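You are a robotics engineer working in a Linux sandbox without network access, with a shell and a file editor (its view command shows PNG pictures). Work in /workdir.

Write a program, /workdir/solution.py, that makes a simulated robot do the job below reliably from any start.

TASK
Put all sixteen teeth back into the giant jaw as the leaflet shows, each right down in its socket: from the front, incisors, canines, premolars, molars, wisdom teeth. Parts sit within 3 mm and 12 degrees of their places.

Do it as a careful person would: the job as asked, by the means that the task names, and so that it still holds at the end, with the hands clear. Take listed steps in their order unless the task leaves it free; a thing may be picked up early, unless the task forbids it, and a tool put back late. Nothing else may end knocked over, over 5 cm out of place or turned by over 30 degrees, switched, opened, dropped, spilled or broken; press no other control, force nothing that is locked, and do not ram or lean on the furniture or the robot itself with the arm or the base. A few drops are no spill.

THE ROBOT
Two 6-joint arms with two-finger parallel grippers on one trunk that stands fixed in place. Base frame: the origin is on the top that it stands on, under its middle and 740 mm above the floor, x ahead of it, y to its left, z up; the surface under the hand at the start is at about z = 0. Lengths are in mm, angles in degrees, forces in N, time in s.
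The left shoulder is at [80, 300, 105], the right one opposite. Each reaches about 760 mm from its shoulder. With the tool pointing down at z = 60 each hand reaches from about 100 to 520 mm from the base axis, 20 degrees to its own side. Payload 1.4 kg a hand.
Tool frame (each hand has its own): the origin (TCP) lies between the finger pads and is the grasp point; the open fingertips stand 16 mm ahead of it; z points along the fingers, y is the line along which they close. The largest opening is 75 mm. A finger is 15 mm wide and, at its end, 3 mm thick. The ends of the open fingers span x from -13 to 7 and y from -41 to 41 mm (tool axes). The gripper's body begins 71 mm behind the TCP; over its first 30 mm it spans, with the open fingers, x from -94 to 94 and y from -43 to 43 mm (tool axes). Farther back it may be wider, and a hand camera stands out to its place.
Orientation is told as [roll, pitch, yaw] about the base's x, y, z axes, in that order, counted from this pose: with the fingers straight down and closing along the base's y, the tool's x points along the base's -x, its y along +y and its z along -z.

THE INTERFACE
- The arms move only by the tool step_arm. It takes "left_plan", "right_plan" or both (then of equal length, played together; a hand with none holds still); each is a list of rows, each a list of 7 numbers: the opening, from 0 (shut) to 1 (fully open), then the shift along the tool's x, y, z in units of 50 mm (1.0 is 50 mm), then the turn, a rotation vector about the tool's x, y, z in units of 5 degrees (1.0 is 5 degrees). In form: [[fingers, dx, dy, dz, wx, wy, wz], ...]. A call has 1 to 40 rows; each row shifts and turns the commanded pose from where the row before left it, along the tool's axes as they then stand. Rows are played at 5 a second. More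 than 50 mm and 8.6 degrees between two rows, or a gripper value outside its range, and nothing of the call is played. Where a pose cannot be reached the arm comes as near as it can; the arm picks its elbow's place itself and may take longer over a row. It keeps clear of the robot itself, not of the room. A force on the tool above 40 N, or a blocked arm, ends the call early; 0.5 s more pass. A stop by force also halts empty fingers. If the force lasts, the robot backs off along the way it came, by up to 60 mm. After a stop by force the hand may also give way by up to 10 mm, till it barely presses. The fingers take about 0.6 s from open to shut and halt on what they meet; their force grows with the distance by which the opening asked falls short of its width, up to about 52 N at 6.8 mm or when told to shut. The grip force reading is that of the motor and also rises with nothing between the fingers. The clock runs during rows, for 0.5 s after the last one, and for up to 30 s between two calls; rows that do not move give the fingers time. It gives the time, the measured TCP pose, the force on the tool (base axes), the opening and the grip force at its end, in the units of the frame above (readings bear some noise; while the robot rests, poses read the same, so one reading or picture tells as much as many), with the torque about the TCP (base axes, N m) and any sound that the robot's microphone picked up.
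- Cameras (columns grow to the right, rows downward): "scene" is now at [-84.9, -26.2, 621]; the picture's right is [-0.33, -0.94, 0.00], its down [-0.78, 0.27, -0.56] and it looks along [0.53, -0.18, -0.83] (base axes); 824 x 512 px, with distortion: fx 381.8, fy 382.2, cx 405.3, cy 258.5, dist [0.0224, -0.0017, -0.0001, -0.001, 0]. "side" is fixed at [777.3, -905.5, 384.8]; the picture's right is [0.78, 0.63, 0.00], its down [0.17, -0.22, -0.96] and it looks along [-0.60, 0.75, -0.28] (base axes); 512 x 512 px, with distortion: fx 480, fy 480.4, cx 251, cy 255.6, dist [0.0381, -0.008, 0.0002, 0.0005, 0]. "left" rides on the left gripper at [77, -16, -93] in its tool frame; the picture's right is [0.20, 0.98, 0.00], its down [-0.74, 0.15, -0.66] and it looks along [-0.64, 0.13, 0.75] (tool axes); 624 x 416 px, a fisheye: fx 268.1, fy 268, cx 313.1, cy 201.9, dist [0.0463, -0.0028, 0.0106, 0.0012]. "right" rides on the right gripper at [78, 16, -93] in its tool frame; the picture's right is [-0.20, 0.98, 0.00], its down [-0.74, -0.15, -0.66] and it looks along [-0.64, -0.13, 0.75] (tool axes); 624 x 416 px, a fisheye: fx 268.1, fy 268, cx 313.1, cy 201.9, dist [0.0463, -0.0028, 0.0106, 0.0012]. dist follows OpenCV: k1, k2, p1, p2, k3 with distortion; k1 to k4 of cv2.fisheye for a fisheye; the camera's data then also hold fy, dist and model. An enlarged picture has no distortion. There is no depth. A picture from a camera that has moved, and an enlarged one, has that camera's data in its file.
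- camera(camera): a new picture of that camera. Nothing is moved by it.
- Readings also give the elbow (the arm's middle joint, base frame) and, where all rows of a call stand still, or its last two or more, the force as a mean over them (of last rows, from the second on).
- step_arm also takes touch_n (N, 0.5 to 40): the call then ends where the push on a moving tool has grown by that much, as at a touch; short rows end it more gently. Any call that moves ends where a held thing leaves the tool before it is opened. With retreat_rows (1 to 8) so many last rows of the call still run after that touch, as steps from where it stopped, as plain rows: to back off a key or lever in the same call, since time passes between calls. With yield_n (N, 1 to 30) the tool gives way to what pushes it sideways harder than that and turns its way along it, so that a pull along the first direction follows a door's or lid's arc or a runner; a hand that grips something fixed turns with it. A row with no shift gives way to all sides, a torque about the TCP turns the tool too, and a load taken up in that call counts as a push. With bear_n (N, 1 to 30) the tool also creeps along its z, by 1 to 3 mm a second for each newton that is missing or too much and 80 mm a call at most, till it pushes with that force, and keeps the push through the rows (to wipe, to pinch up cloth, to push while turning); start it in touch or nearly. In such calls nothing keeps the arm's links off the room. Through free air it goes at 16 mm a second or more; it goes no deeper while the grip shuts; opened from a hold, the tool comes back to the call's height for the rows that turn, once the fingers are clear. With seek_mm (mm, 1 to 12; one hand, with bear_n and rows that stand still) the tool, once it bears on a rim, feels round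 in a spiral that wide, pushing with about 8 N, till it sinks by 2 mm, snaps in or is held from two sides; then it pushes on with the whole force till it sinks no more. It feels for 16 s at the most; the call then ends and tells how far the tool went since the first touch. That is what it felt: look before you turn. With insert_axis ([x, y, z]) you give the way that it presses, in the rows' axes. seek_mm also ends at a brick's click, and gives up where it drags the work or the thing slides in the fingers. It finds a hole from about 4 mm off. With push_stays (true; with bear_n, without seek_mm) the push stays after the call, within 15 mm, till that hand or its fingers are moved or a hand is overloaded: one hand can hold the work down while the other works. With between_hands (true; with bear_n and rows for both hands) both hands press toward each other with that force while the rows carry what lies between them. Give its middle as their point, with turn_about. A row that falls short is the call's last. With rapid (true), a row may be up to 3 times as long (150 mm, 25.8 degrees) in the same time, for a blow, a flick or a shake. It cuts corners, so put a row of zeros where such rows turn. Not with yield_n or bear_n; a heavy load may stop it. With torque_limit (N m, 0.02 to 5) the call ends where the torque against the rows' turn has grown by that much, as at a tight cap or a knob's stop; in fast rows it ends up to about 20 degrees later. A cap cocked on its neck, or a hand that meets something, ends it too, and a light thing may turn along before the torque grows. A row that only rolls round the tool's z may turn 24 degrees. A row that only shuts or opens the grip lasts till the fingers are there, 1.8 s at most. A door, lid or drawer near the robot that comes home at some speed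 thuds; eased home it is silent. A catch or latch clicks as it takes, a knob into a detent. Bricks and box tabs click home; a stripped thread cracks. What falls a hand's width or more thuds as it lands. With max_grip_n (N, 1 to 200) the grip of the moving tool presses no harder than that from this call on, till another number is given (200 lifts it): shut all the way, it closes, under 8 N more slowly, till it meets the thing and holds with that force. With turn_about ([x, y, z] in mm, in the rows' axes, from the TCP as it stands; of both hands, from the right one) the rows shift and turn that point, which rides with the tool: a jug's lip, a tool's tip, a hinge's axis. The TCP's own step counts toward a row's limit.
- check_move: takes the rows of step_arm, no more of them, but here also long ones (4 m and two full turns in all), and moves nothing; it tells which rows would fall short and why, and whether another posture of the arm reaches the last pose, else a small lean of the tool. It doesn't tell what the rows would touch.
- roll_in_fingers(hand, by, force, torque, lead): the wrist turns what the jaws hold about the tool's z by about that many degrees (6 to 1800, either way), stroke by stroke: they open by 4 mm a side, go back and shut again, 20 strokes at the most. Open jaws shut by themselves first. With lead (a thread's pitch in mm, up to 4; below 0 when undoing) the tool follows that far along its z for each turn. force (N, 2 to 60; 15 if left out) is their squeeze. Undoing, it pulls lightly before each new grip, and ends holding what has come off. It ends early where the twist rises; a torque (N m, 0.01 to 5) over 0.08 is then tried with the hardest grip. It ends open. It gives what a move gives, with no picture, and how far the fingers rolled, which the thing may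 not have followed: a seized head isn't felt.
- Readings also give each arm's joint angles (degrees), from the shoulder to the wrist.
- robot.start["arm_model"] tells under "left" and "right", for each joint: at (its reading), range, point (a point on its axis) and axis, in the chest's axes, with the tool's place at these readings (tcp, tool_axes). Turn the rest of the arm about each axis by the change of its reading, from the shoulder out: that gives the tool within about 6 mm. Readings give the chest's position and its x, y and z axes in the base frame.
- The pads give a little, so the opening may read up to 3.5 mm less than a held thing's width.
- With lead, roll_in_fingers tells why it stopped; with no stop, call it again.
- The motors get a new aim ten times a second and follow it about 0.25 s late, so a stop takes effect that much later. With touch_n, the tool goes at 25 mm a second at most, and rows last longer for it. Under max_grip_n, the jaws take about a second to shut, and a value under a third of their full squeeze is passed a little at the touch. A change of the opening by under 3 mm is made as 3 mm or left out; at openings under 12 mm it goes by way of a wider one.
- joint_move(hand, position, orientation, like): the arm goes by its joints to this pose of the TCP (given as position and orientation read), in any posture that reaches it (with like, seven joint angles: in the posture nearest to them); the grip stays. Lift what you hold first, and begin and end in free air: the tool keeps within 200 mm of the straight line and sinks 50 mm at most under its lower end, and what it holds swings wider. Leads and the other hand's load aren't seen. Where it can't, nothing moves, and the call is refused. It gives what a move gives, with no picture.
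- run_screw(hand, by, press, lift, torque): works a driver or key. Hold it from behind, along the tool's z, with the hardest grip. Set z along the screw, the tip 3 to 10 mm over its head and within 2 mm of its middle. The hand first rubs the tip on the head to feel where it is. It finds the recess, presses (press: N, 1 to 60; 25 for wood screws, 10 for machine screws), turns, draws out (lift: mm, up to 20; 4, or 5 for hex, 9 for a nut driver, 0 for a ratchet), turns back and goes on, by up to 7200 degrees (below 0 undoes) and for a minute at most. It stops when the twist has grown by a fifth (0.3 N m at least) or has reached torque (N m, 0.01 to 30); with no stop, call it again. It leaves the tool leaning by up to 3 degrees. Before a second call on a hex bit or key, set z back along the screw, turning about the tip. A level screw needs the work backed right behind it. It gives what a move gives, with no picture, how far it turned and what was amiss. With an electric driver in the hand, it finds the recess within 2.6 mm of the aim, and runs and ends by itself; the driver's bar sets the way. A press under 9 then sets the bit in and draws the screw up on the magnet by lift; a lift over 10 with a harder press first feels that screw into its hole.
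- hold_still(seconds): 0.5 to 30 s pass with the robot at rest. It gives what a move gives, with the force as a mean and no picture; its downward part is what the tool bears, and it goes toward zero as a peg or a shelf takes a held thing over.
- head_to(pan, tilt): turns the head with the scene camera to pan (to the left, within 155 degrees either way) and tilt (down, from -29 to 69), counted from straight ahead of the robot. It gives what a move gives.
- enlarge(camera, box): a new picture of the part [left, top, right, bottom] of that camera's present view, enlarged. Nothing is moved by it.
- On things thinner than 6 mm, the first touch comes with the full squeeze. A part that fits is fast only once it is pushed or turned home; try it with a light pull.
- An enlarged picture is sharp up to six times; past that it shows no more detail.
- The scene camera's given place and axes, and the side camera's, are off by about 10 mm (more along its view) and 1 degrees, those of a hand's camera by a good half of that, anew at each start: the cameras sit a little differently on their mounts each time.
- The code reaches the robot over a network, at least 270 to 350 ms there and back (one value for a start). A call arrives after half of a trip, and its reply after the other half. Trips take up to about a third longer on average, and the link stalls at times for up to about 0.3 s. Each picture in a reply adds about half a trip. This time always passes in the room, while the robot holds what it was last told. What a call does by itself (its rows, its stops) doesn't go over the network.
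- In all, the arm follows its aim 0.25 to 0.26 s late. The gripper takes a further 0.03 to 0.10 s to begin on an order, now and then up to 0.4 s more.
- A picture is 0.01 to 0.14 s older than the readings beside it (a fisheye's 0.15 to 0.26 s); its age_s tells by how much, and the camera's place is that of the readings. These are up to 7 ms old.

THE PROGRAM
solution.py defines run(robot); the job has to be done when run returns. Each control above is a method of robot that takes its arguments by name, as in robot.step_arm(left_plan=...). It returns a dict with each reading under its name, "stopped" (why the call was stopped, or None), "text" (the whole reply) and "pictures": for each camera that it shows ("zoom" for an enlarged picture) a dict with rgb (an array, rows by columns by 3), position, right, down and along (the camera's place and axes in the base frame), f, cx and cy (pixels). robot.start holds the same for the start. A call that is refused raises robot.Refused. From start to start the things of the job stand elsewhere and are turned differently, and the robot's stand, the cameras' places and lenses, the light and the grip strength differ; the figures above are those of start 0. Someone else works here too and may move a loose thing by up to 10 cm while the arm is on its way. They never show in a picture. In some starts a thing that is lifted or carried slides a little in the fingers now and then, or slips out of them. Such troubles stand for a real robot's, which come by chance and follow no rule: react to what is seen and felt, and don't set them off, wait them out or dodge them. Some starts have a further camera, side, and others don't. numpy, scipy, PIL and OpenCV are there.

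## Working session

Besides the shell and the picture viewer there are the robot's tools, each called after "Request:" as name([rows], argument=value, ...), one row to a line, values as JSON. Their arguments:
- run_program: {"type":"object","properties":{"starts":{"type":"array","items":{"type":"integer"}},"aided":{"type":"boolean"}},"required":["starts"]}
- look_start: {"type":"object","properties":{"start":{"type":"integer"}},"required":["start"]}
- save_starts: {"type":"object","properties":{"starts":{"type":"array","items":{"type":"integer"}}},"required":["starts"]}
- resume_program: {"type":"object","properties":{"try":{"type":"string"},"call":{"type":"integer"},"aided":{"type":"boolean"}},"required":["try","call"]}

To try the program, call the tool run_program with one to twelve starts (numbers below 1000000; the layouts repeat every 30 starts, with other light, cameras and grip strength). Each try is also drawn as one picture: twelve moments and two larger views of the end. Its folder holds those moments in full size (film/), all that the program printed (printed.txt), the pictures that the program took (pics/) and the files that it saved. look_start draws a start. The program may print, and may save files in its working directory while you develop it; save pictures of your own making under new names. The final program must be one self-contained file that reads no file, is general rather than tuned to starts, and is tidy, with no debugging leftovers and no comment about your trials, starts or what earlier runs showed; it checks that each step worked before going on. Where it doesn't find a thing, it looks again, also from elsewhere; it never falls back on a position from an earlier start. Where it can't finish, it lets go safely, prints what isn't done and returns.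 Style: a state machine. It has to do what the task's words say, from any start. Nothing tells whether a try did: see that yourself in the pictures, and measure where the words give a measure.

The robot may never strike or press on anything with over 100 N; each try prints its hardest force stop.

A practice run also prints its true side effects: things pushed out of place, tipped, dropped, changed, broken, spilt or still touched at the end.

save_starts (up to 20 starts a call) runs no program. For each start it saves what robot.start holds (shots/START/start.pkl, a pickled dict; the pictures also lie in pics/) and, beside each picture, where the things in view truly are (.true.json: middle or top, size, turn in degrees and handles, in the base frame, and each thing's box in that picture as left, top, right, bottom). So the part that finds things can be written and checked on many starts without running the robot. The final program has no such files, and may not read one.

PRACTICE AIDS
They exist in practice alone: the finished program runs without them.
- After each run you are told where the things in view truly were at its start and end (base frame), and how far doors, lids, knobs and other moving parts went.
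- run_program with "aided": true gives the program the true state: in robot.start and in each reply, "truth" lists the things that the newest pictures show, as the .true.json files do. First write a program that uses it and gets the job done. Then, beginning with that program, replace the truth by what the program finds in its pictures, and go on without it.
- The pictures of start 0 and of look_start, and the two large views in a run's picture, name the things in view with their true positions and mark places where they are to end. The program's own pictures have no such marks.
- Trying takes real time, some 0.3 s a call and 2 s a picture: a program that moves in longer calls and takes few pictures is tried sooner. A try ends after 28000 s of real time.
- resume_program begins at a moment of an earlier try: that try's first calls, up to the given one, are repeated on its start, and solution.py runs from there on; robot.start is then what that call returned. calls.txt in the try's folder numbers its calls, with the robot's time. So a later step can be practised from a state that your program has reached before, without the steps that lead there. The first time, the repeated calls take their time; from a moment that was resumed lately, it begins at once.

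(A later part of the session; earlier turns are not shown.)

View /workdir/v/sheet0.jpg

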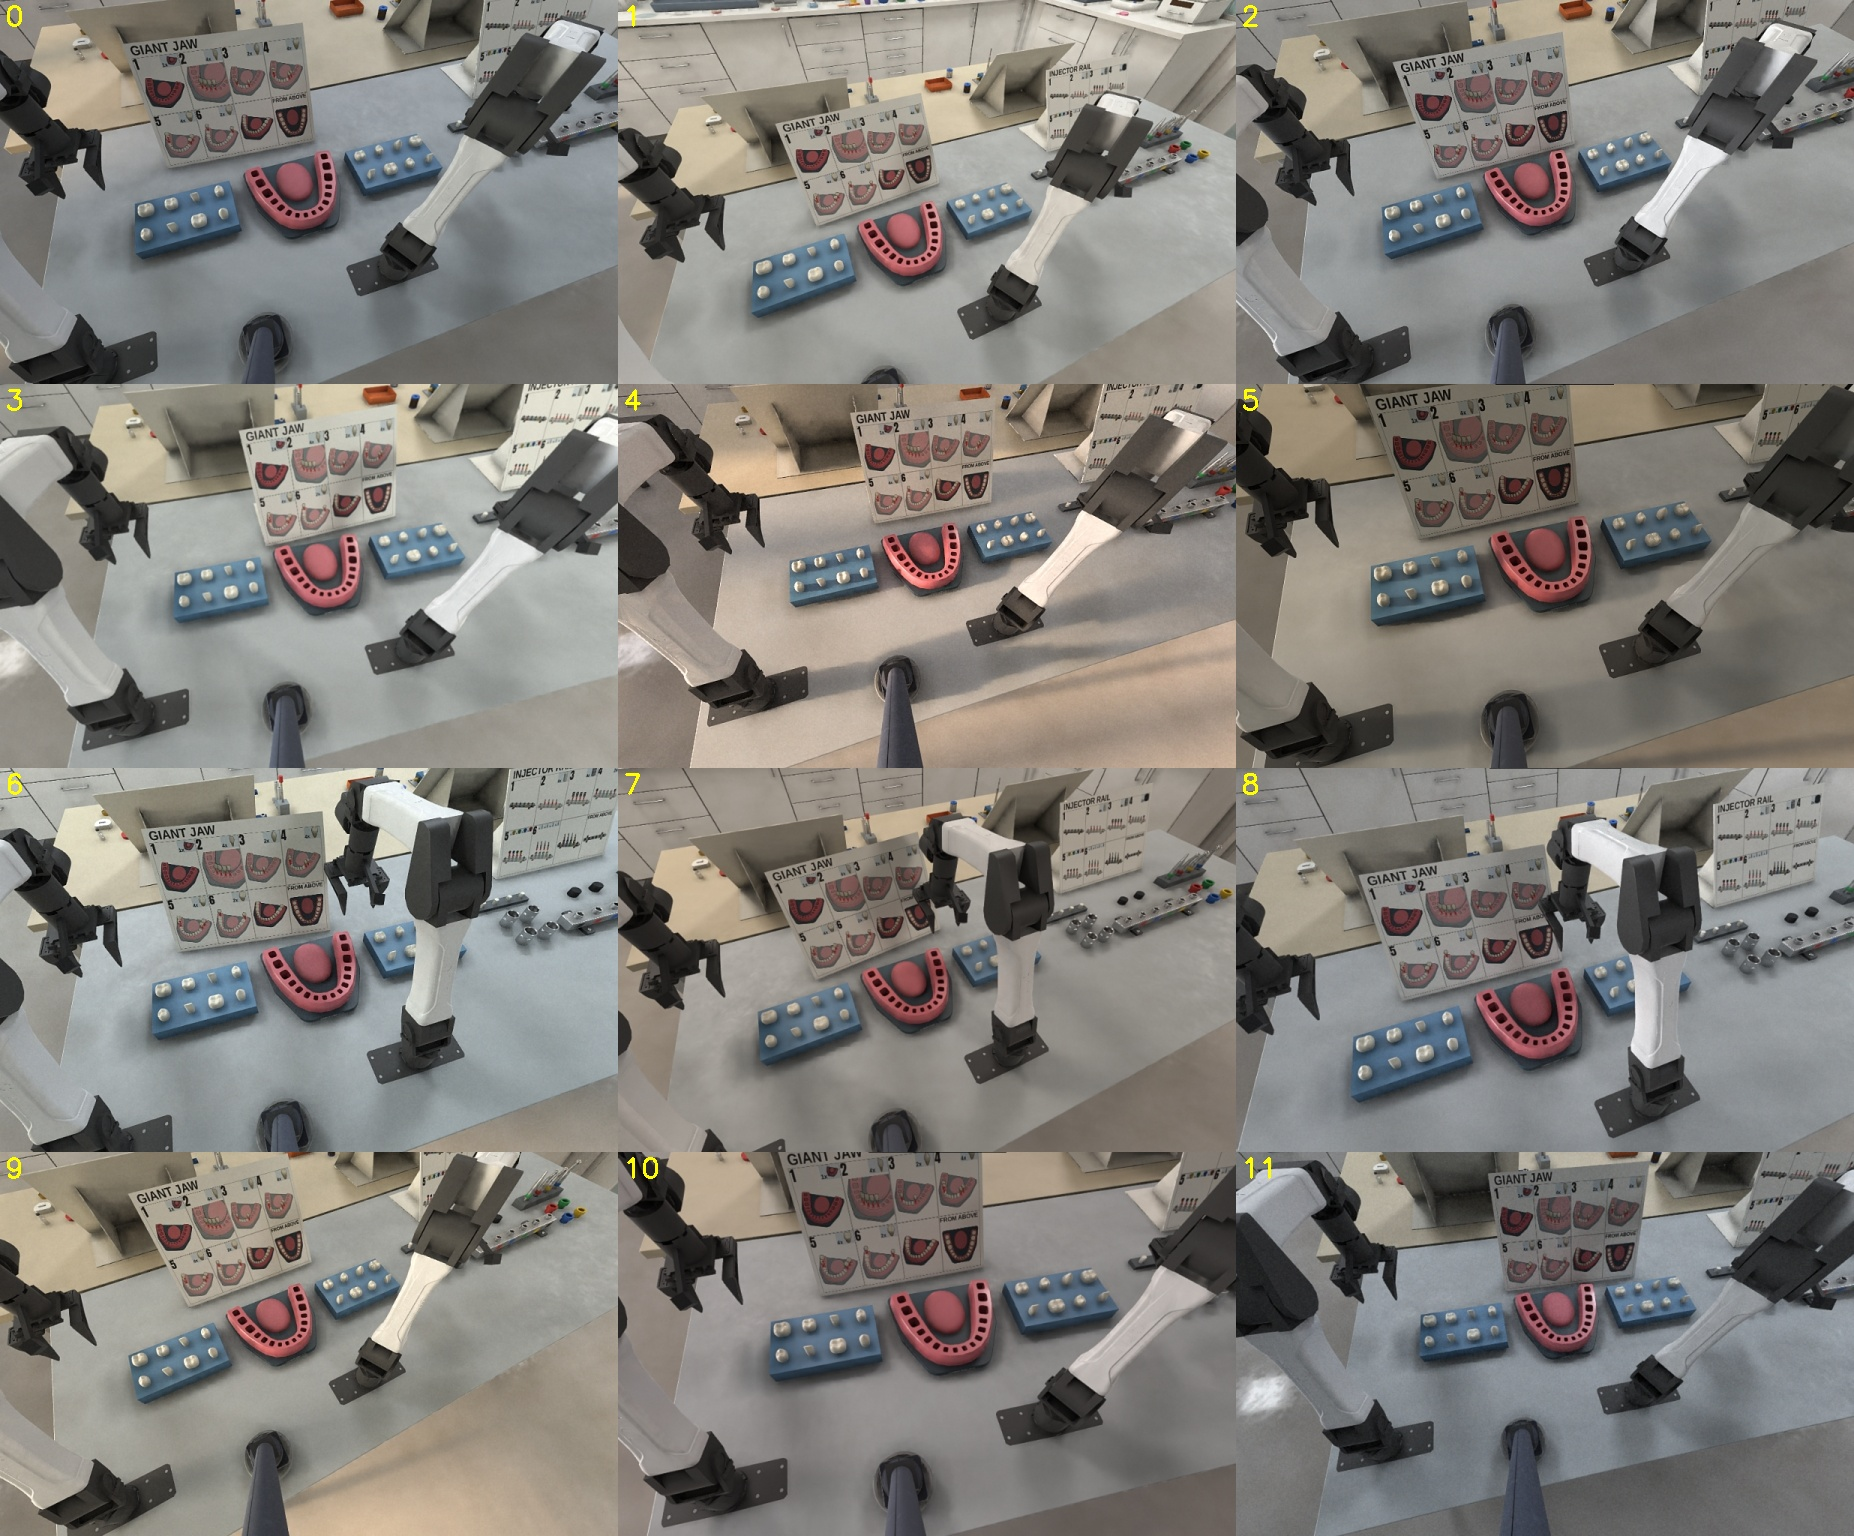

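View /workdir/v/sheet1.jpg

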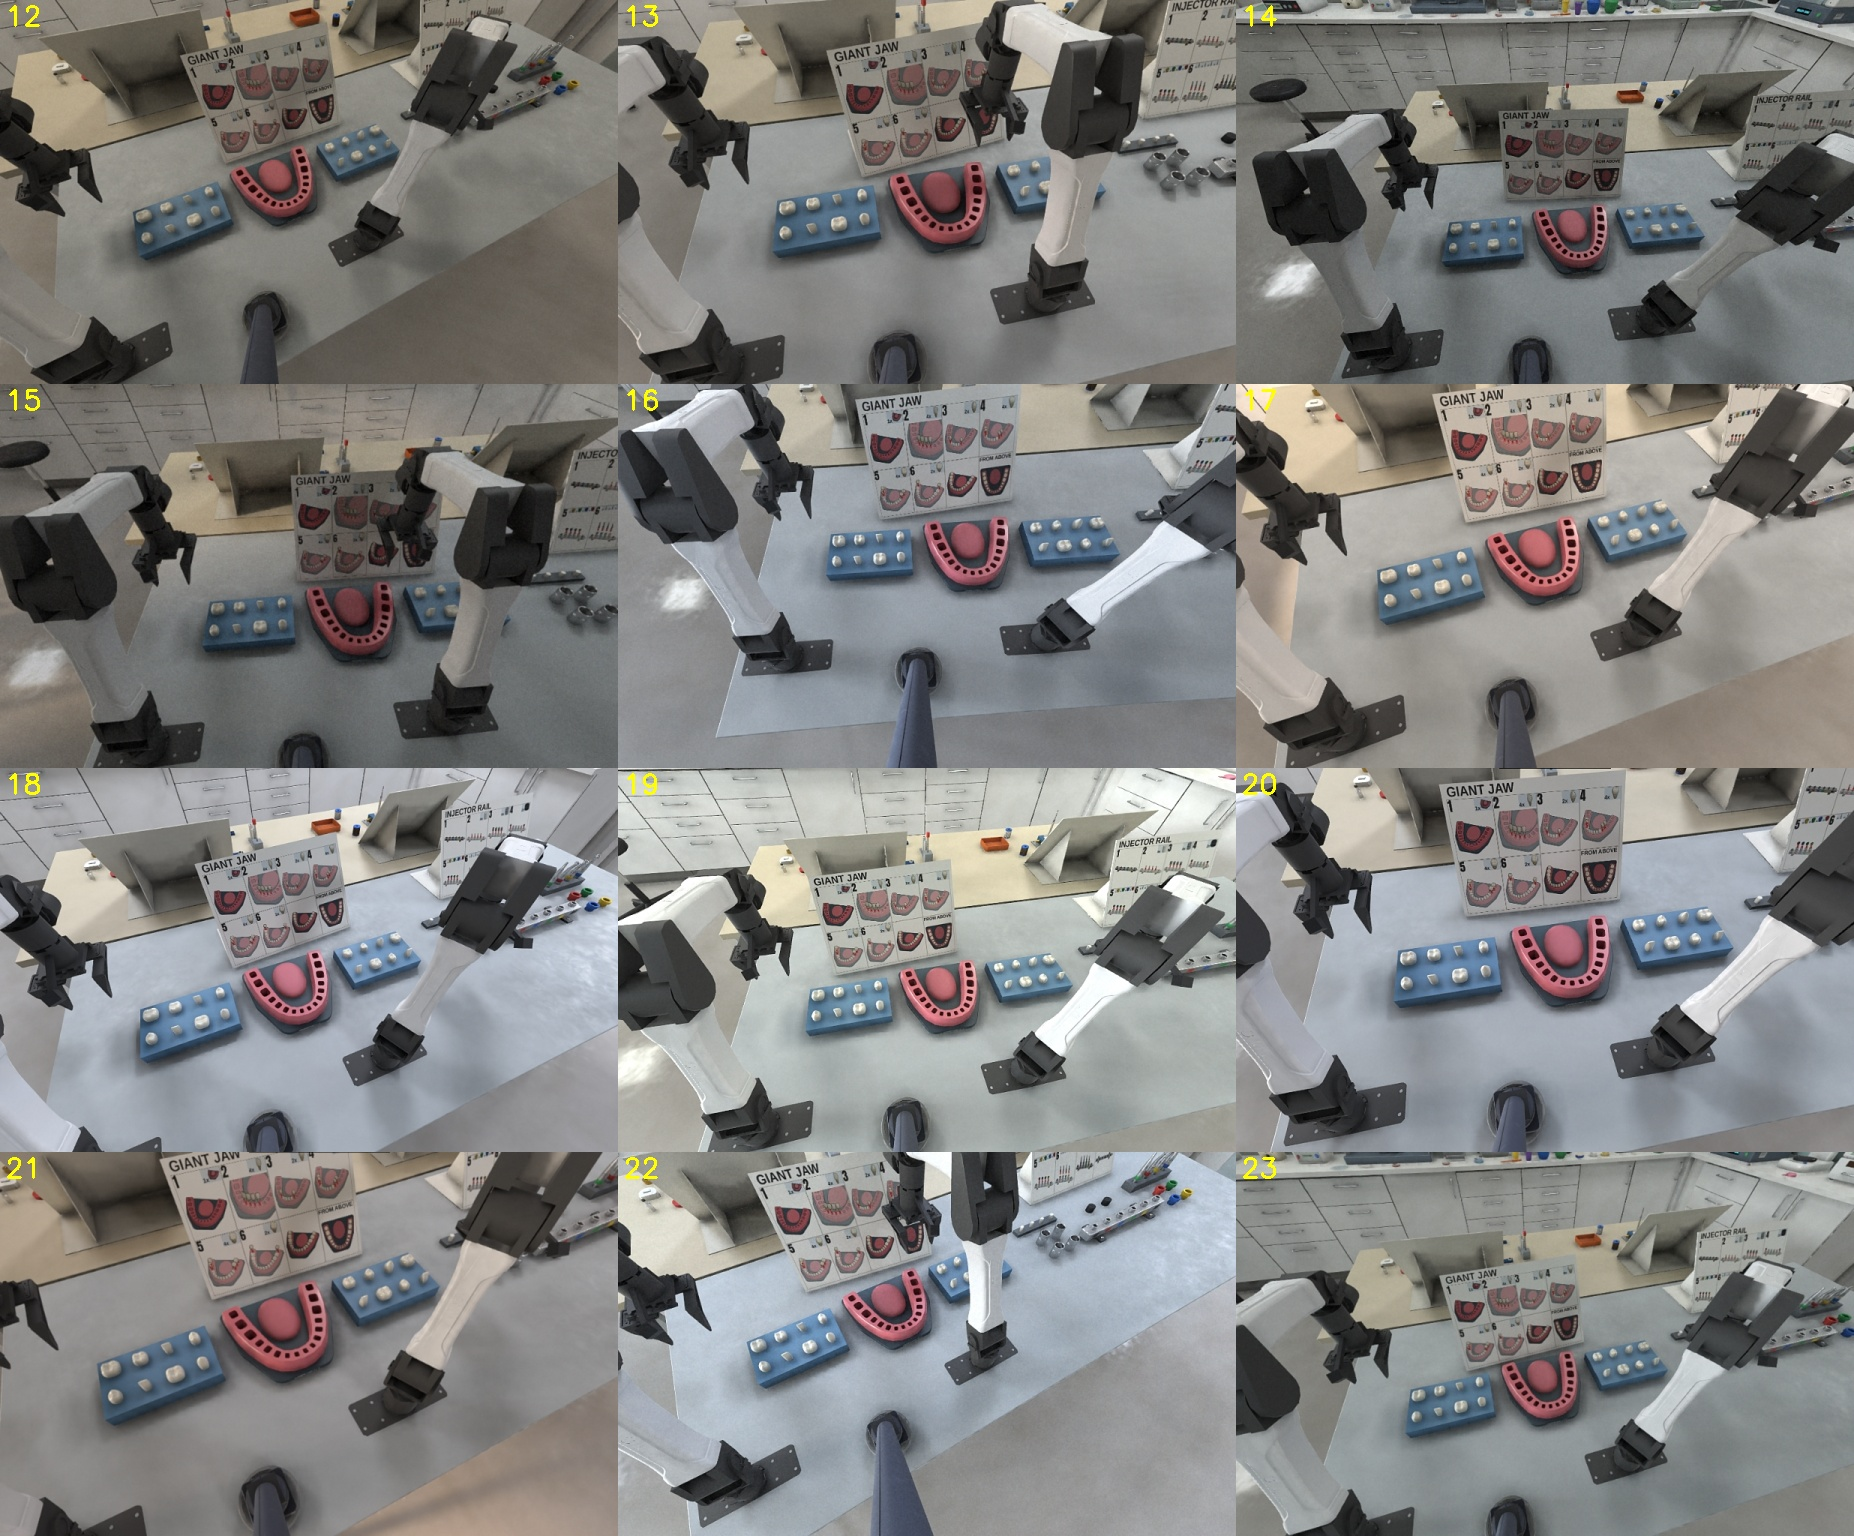

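```bash
cd /workdir; python3 -c "
import json
S=set()
for s in range(30):
    t=json.load(open(f'shots/{s}/pics/000_scene.true.json'))['things']
    S.add(tuple((x['name'],tuple(x['centre']),x['yaw'],tuple(x['size'])) for x in t))
print(len(S))
"
```

```text
1
```

```bash
cd /workdir; cat > solution.py <<'EOF'
import os, pickle, sys, time
import numpy as np
def run(robot):
    print(os.getcwd(), sys.version, os.listdir('.'))
    print([a for a in dir(robot) if not a.startswith('_')])
    print(robot.start.get('truth'))
    out=[]
    for cam,box in [('scene',[160,25,300,130]),('scene',[280,25,420,130]),('scene',[180,120,320,225]),('scene',[290,110,430,215]),
                    ('scene',[320,195,460,325]),('scene',[170,235,320,350]),('scene',[460,170,595,265]),
                    ('side',[120,300,290,430]),('side',[230,270,370,360]),('side',[320,240,430,320])]:
        t=time.time()
        r=robot.enlarge(camera=cam,box=box)
        p=r['pictures']['zoom']
        print(cam,box,time.time()-t,r['text'],{k:(v if k!='rgb' else v.shape) for k,v in p.items()})
        out.append(r)
    r=robot.camera(camera='right'); print(r.keys(), r['text'])
    r=robot.step_arm(right_plan=[[1,0,0,-0.5,0,0,0]]); print(r.keys(), r['text'], r['pictures'].keys())
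    r=robot.hold_still(seconds=0.5); print(r.keys(), r['text'], r['pictures'].keys())
    pickle.dump(out,open('out.pkl','wb'))
EOF
```

```text
(no output)
```

Request:
run_program(starts=[0], aided=true)

```text
start 0: the program ran to its end; ended at 8 s after 13 calls; force stops 0; side effects: none; picture: runs/004_start0/film.png
truly, at the start (base frame, mm): premolar tooth middle [287.0, 196.0, 32.0], turned -90.0 degrees; incisor tooth middle [287.0, 140.0, 34.0], turned -90.0 degrees; molar tooth middle [287.0, 84.0, 31.0], turned -90.0 degrees; canine tooth middle [287.0, 28.0, 37.0], turned -90.0 degrees; molar tooth middle [353.0, 196.0, 31.0], turned -90.0 degrees; wisdom tooth middle [353.0, 140.0, 30.0], turned -90.0 degrees; incisor tooth middle [353.0, 84.0, 34.0], turned -90.0 degrees; premolar tooth middle [353.0, 28.0, 32.0], turned -90.0 degrees; incisor tooth middle [287.0, -348.0, 34.0], turned -90.0 degrees; molar tooth middle [287.0, -404.0, 31.0], turned -90.0 degrees; premolar tooth middle [287.0, -460.0, 32.0], turned -90.0 degrees; incisor tooth middle [287.0, -516.0, 34.0], turned -90.0 degrees; wisdom tooth middle [353.0, -348.0, 30.0], turned -90.0 degrees; premolar tooth middle [353.0, -404.0, 32.0], turned -90.0 degrees; canine tooth middle [353.0, -460.0, 37.0], turned -90.0 degrees; molar tooth middle [353.0, -516.0, 31.0], turned -90.0 degrees
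truly, at the end (base frame, mm): premolar tooth middle [287.0, 196.0, 32.0], turned -90.0 degrees; incisor tooth middle [287.0, 140.0, 34.0], turned -90.0 degrees; molar tooth middle [287.0, 84.0, 31.0], turned -90.0 degrees; canine tooth middle [287.0, 28.0, 37.0], turned -90.0 degrees; molar tooth middle [353.0, 196.0, 31.0], turned -90.0 degrees; wisdom tooth middle [353.0, 140.0, 30.0], turned -90.0 degrees; incisor tooth middle [353.0, 84.0, 34.0], turned -90.0 degrees; premolar tooth middle [353.0, 28.0, 32.0], turned -90.0 degrees; incisor tooth middle [287.0, -348.0, 34.0], turned -90.0 degrees; molar tooth middle [287.0, -404.0, 31.0], turned -90.0 degrees; premolar tooth middle [287.0, -460.0, 32.0], turned -90.0 degrees; incisor tooth middle [287.0, -516.0, 34.0], turned -90.0 degrees; wisdom tooth middle [353.0, -348.0, 30.0], turned -90.0 degrees; premolar tooth middle [353.0, -404.0, 32.0], turned -90.0 degrees; canine tooth middle [353.0, -460.0, 37.0], turned -90.0 degrees; molar tooth middle [353.0, -516.0, 31.0], turned -90.0 degrees
eys(['stopped', 'text', 'time_s', 'left_position', 'left_orientation', 'left_wrist_force', 'left_moment', 'left_grip_width', 'left_grasp_force', 'left_joint angles', 'left_elbow', 'right_position', 'right_orientation', 'right_wrist_force', 'right_moment', 'right_grip_width', 'right_grasp_force', 'right_joint angles', 'right_elbow', "right joints allow a turn about the tool's z of", 'chest position', 'chest axes', 'head pan, tilt', 'truth', 'pictures']) time_s: 6.3
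left_position: [397.9, 296.2, 112.6]
left_orientation: [-0.3, 1.0, 0.0]
left_wrist_force: [-0.5, -0.4, 0.2]
left_moment: [0.01, 0.03, -0.04]
left_grip_width: 75.0
left_grasp_force: 0.1
left_joint angles: [0.4, 25.6, 0.0, 76.2, 79.3, 89.7, 0.5]
left_elbow: [194.0, 299.2, 343.0]
right_position: [200.1, -624.2, 141.2]
right_orientation: [-1.1, -0.2, -0.1]
right_wrist_force: [-2.3, 1.9, -1.4]
right_moment: [-0.08, -0.04, 0.02]
right_grip_width: 75.0
right_grasp_force: 0.1
right_joint angles: [-60.3, 21.8, 0.0, 74.7, 82.3, 90.3, -60.1]
right_elbow: [118.8, -403.0, 349.9]
right joints allow a turn about the tool's z of: [190.0, -50.0]
chest position: [-0.1, 0.1, 105.0]
chest axes: [[1.0, 0.0, 0.0], [0.0, 1.0, 0.0], [0.0, 0.0, 1.0]]
head pan, tilt: [-19.3, 55.9] dict_keys([])
dict_keys(['stopped', 'text', 'time_s', 'left_position', 'left_orientation', 'left_wrist_force', 'left_mean force', 'left_moment', 'left_grip_width', 'left_grasp_force', 'left_joint angles', 'left_elbow', 'right_position', 'right_orientation', 'right_wrist_force', 'right_mean force', 'right_moment', 'right_grip_width', 'right_grasp_force', 'right_joint angles', 'right_elbow', 'chest position', 'chest axes', 'head pan, tilt', 'truth', 'pictures']) time_s: 7.6
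left_position: [397.9, 296.2, 112.6]
left_orientation: [-0.3, 1.0, 0.0]
left_wrist_force: [0.3, -0.1, 0.1]
left_mean force: [0.23, -0.31, 0.1]
left_moment: [0.0, -0.01, 0.01]
left_grip_width: 75.0
left_grasp_force: 0.0
left_joint angles: [0.4, 25.6, 0.0, 76.2, 79.3, 89.7, 0.5]
left_elbow: [194.0, 299.2, 343.0]
right_position: [199.8, -625.1, 142.1]
right_orientation: [-1.3, -0.4, -0.2]
right_wrist_force: [0.9, 1.1, -0.3]
right_mean force: [-0.1, 0.86, -0.55]
right_moment: [-0.02, -0.03, -0.04]
right_grip_width: 75.0
right_grasp_force: 0.0
right_joint angles: [-60.4, 21.8, 0.0, 74.5, 82.3, 90.3, -60.2]
right_elbow: [117.9, -403.0, 349.8]
chest position: [-0.1, 0.1, 105.0]
chest axes: [[1.0, 0.0, 0.0], [0.0, 1.0, 0.0], [0.0, 0.0, 1.0]]
head pan, tilt: [-19.3, 55.9] dict_keys([])
```

```bash
cd /workdir; ls -R runs/004_start0 | head -80; head -c 1500 runs/004_start0/printed.txt; echo; grep -n "zoom\|'position'" runs/004_start0/printed.txt | cut -c1-600 | head -20; cat runs/004_start0/calls.txt
```

```text
runs/004_start0:
calls.txt
film
film.png
out.pkl
pics
printed.txt
solution.py

runs/004_start0/film:
00_0s.png
01_0s.png
02_0s.png
03_5s.png
04_5s.png
05_5s.png
06_5s.png
07_5s.png
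08_5s.png
09_8s.png
10_8s.png
11_8s.png

runs/004_start0/pics:
000_left.json
000_left.png
000_right.json
000_right.png
000_scene.json
000_scene.png
000_side.json
000_side.png
001_zoom.json
001_zoom.png
002_zoom.json
002_zoom.png
003_zoom.json
003_zoom.png
004_zoom.json
004_zoom.png
005_zoom.json
005_zoom.png
006_zoom.json
006_zoom.png
007_zoom.json
007_zoom.png
008_zoom.json
008_zoom.png
009_zoom.json
009_zoom.png
010_zoom.json
010_zoom.png
011_right.json
011_right.png
/workdir/runs/004_start0 3.13.15 (main, Aug  5 2026, 12:25:43) [GCC 15.3.0] ['.link', 'solution.py', 'printed.txt', 'pics']
['Refused', 'start']
[{'name': 'premolar tooth', 'centre': [287.0, 196.0, 32.0], 'size': [21.0, 24.0, 50.0], 'yaw': -90.0, 'tilt': 0, 'foot_top_z': [7.0, 57.0]}, {'name': 'incisor tooth', 'centre': [287.0, 140.0, 34.0], 'size': [17.0, 17.0, 54.0], 'yaw': -90.0, 'tilt': 0, 'foot_top_z': [7.0, 61.0]}, {'name': 'molar tooth', 'centre': [287.0, 84.0, 31.0], 'size': [33.0, 30.0, 48.0], 'yaw': -90.0, 'tilt': 0, 'foot_top_z': [7.0, 55.0]}, {'name': 'canine tooth', 'centre': [287.0, 28.0, 37.0], 'size': [20.0, 22.0, 59.0], 'yaw': -90.0, 'tilt': 0, 'foot_top_z': [7.0, 66.0]}, {'name': 'molar tooth', 'centre': [353.0, 196.0, 31.0], 'size': [33.0, 30.0, 48.0], 'yaw': -90.0, 'tilt': 0, 'foot_top_z': [7.0, 55.0]}, {'name': 'wisdom tooth', 'centre': [353.0, 140.0, 30.0], 'size': [28.0, 27.0, 46.0], 'yaw': -90.0, 'tilt': 0, 'foot_top_z': [7.0, 53.0]}, {'name': 'incisor tooth', 'centre': [353.0, 84.0, 34.0], 'size': [17.0, 17.0, 54.0], 'yaw': -90.0, 'tilt': 0, 'foot_top_z': [7.0, 61.0]}, {'name': 'premolar tooth', 'centre': [353.0, 28.0, 32.0], 'size': [21.0, 24.0, 50.0], 'yaw': -90.0, 'tilt': 0, 'foot_top_z': [7.0, 57.0]}, {'name': 'incisor tooth', 'centre': [287.0, -348.0, 34.0], 'size': [17.0, 17.0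, 54.0], 'yaw': -90.0, 'tilt': 0, 'foot_top_z': [7.0, 61.0]}, {'name': 'molar tooth', 'centre': [287.0, -404.0, 31.0], 'size': [33.0, 30.0, 48.0], 'yaw': -90.0, 'tilt': 0, 
4:scene [160, 25, 300, 130] 0.8031561374664307 4.91 times; it has an f, cx and cy of its own {'position': array([-84.9, -26.2, 621. ]), 'right': array([-0.3298, -0.944 ,  0.    ]), 'down': array([-0.7819,  0.2732, -0.5603]), 'along': array([ 0.5289, -0.1848, -0.8283]), 'f': 1874.1, 'cx': 1261.6, 'cy': 1133.4, 'age_s': 0.034, 'rgb': (511, 824, 3)}
5:scene [280, 25, 420, 130] 1.249561071395874 4.92 times; it has an f, cx and cy of its own {'position': array([-84.9, -26.2, 621. ]), 'right': array([-0.3298, -0.944 ,  0.    ]), 'down': array([-0.7819,  0.2732, -0.5603]), 'along': array([ 0.5289, -0.1848, -0.8283]), 'f': 1879.9, 'cx': 682.2, 'cy': 1139.2, 'age_s': 0.035, 'rgb': (511, 824, 3)}
6:scene [180, 120, 320, 225] 0.9176642894744873 4.89 times; it has an f, cx and cy of its own {'position': array([-84.9, -26.2, 621. ]), 'right': array([-0.3298, -0.944 ,  0.    ]), 'down': array([-0.7819,  0.2732, -0.5603]), 'along': array([ 0.5289, -0.1848, -0.8283]), 'f': 1865.5, 'cx': 1164.4, 'cy': 673.1, 'age_s': 0.025, 'rgb': (511, 824, 3)}
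7:scene [290, 110, 430, 215] 0.8469817638397217 4.89 times; it has an f, cx and cy of its own {'position': array([-84.9, -26.2, 621. ]), 'right': array([-0.3298, -0.944 ,  0.    ]), 'down': array([-0.7819,  0.2732, -0.5603]), 'along': array([ 0.5289, -0.1848, -0.8283]), 'f': 1866.9, 'cx': 632.4, 'cy': 722.8, 'age_s': 0.049, 'rgb': (511, 824, 3)}
8:scene [320, 195, 460, 325] 1.049407958984375 3.94 times; it has an f, cx and cy of its own {'position': array([-84.9, -26.2, 621. ]), 'right': array([-0.3298, -0.944 ,  0.    ]), 'down': array([-0.7819,  0.2732, -0.5603]), 'along': array([ 0.5289, -0.1848, -0.8283]), 'f': 1503.5, 'cx': 471.9, 'cy': 249.6, 'age_s': 0.039, 'rgb': (511, 824, 3)}
9:scene [170, 235, 320, 350] 1.0398664474487305 4.46 times; it has an f, cx and cy of its own {'position': array([-84.9, -26.2, 621. ]), 'right': array([-0.3298, -0.944 ,  0.    ]), 'down': array([-0.7819,  0.2732, -0.5603]), 'along': array([ 0.5289, -0.1848, -0.8283]), 'f': 1702.8, 'cx': 1121.0, 'cy': 104.4, 'age_s': 0.039, 'rgb': (511, 824, 3)}
10:scene [460, 170, 595, 265] 1.2623529434204102 5.39 times; it has an f, cx and cy of its own {'position': array([-84.9, -26.2, 621. ]), 'right': array([-0.3298, -0.944 ,  0.    ]), 'down': array([-0.7819,  0.2732, -0.5603]), 'along': array([ 0.5289, -0.1848, -0.8283]), 'f': 2059.1, 'cx': -244.8, 'cy': 476.0, 'age_s': 0.04, 'rgb': (511, 824, 3)}
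11:side [120, 300, 290, 430] 0.8859090805053711 3.02 times; it has an f, cx and cy of its own {'position': array([ 777.3, -905.5,  384.8]), 'right': array([0.7777, 0.6287, 0.    ]), 'down': array([ 0.1747, -0.2162, -0.9606]), 'along': array([-0.6039,  0.747 , -0.278 ]), 'f': 1448.7, 'cx': 394.1, 'cy': -72.5, 'age_s': 0.054, 'rgb': (512, 512, 3)}
12:side [230, 270, 370, 360] 0.9472866058349609 3.67 times; it has an f, cx and cy of its own {'position': array([ 777.3, -905.5,  384.8]), 'right': array([0.7777, 0.6287, 0.    ]), 'down': array([ 0.1747, -0.2162, -0.9606]), 'along': array([-0.6039,  0.747 , -0.278 ]), 'f': 1760.3, 'cx': 76.8, 'cy': 38.8, 'age_s': 0.077, 'rgb': (512, 512, 3)}
13:side [320, 240, 430, 320] 0.930433988571167 4.69 times; it has an f, cx and cy of its own {'position': array([ 777.3, -905.5,  384.8]), 'right': array([0.7777, 0.6287, 0.    ]), 'down': array([ 0.1747, -0.2162, -0.9606]), 'along': array([-0.6039,  0.747 , -0.278 ]), 'f': 2252.6, 'cx': -323.3, 'cy': 141.6, 'age_s': 0.081, 'rgb': (512, 512, 3)}
1 0.2 s enlarge
2 0.7 s enlarge
3 1.2 s enlarge
4 1.7 s enlarge
5 2.2 s enlarge
6 2.7 s enlarge
7 3.2 s enlarge
8 3.7 s enlarge
9 4.2 s enlarge
10 4.6 s enlarge
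11 5.1 s camera
12 6.3 s step_arm
13 7.6 s hold_still
```

View /workdir/runs/004_start0/film.png

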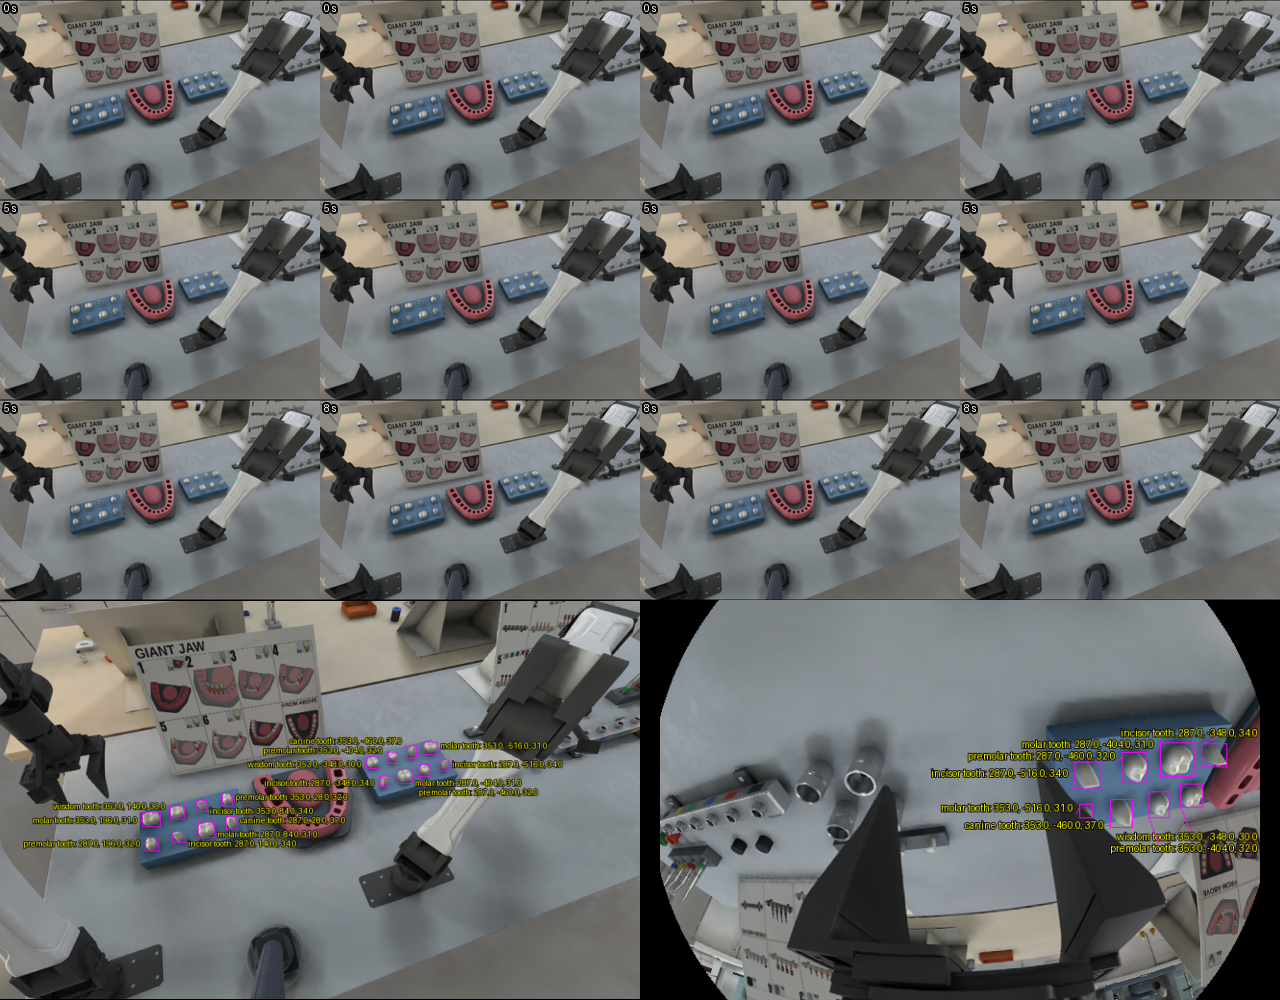

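```bash
cd /workdir; python3 -c "
import cv2,numpy as np
L=lambda i: cv2.imread(f'runs/004_start0/pics/{i:03d}_zoom.png')
cv2.imwrite('v/a.jpg',np.vstack([np.hstack([L(1),L(2)]),np.hstack([L(3),L(4)])]))
a=np.hstack([L(5),L(6)]); 
b=np.hstack([L(7),L(8)[:511],L(9)[:511,100:412]])
cv2.imwrite('v/b.jpg',np.vstack([a,b]))
"
```

```text
(no output)
```

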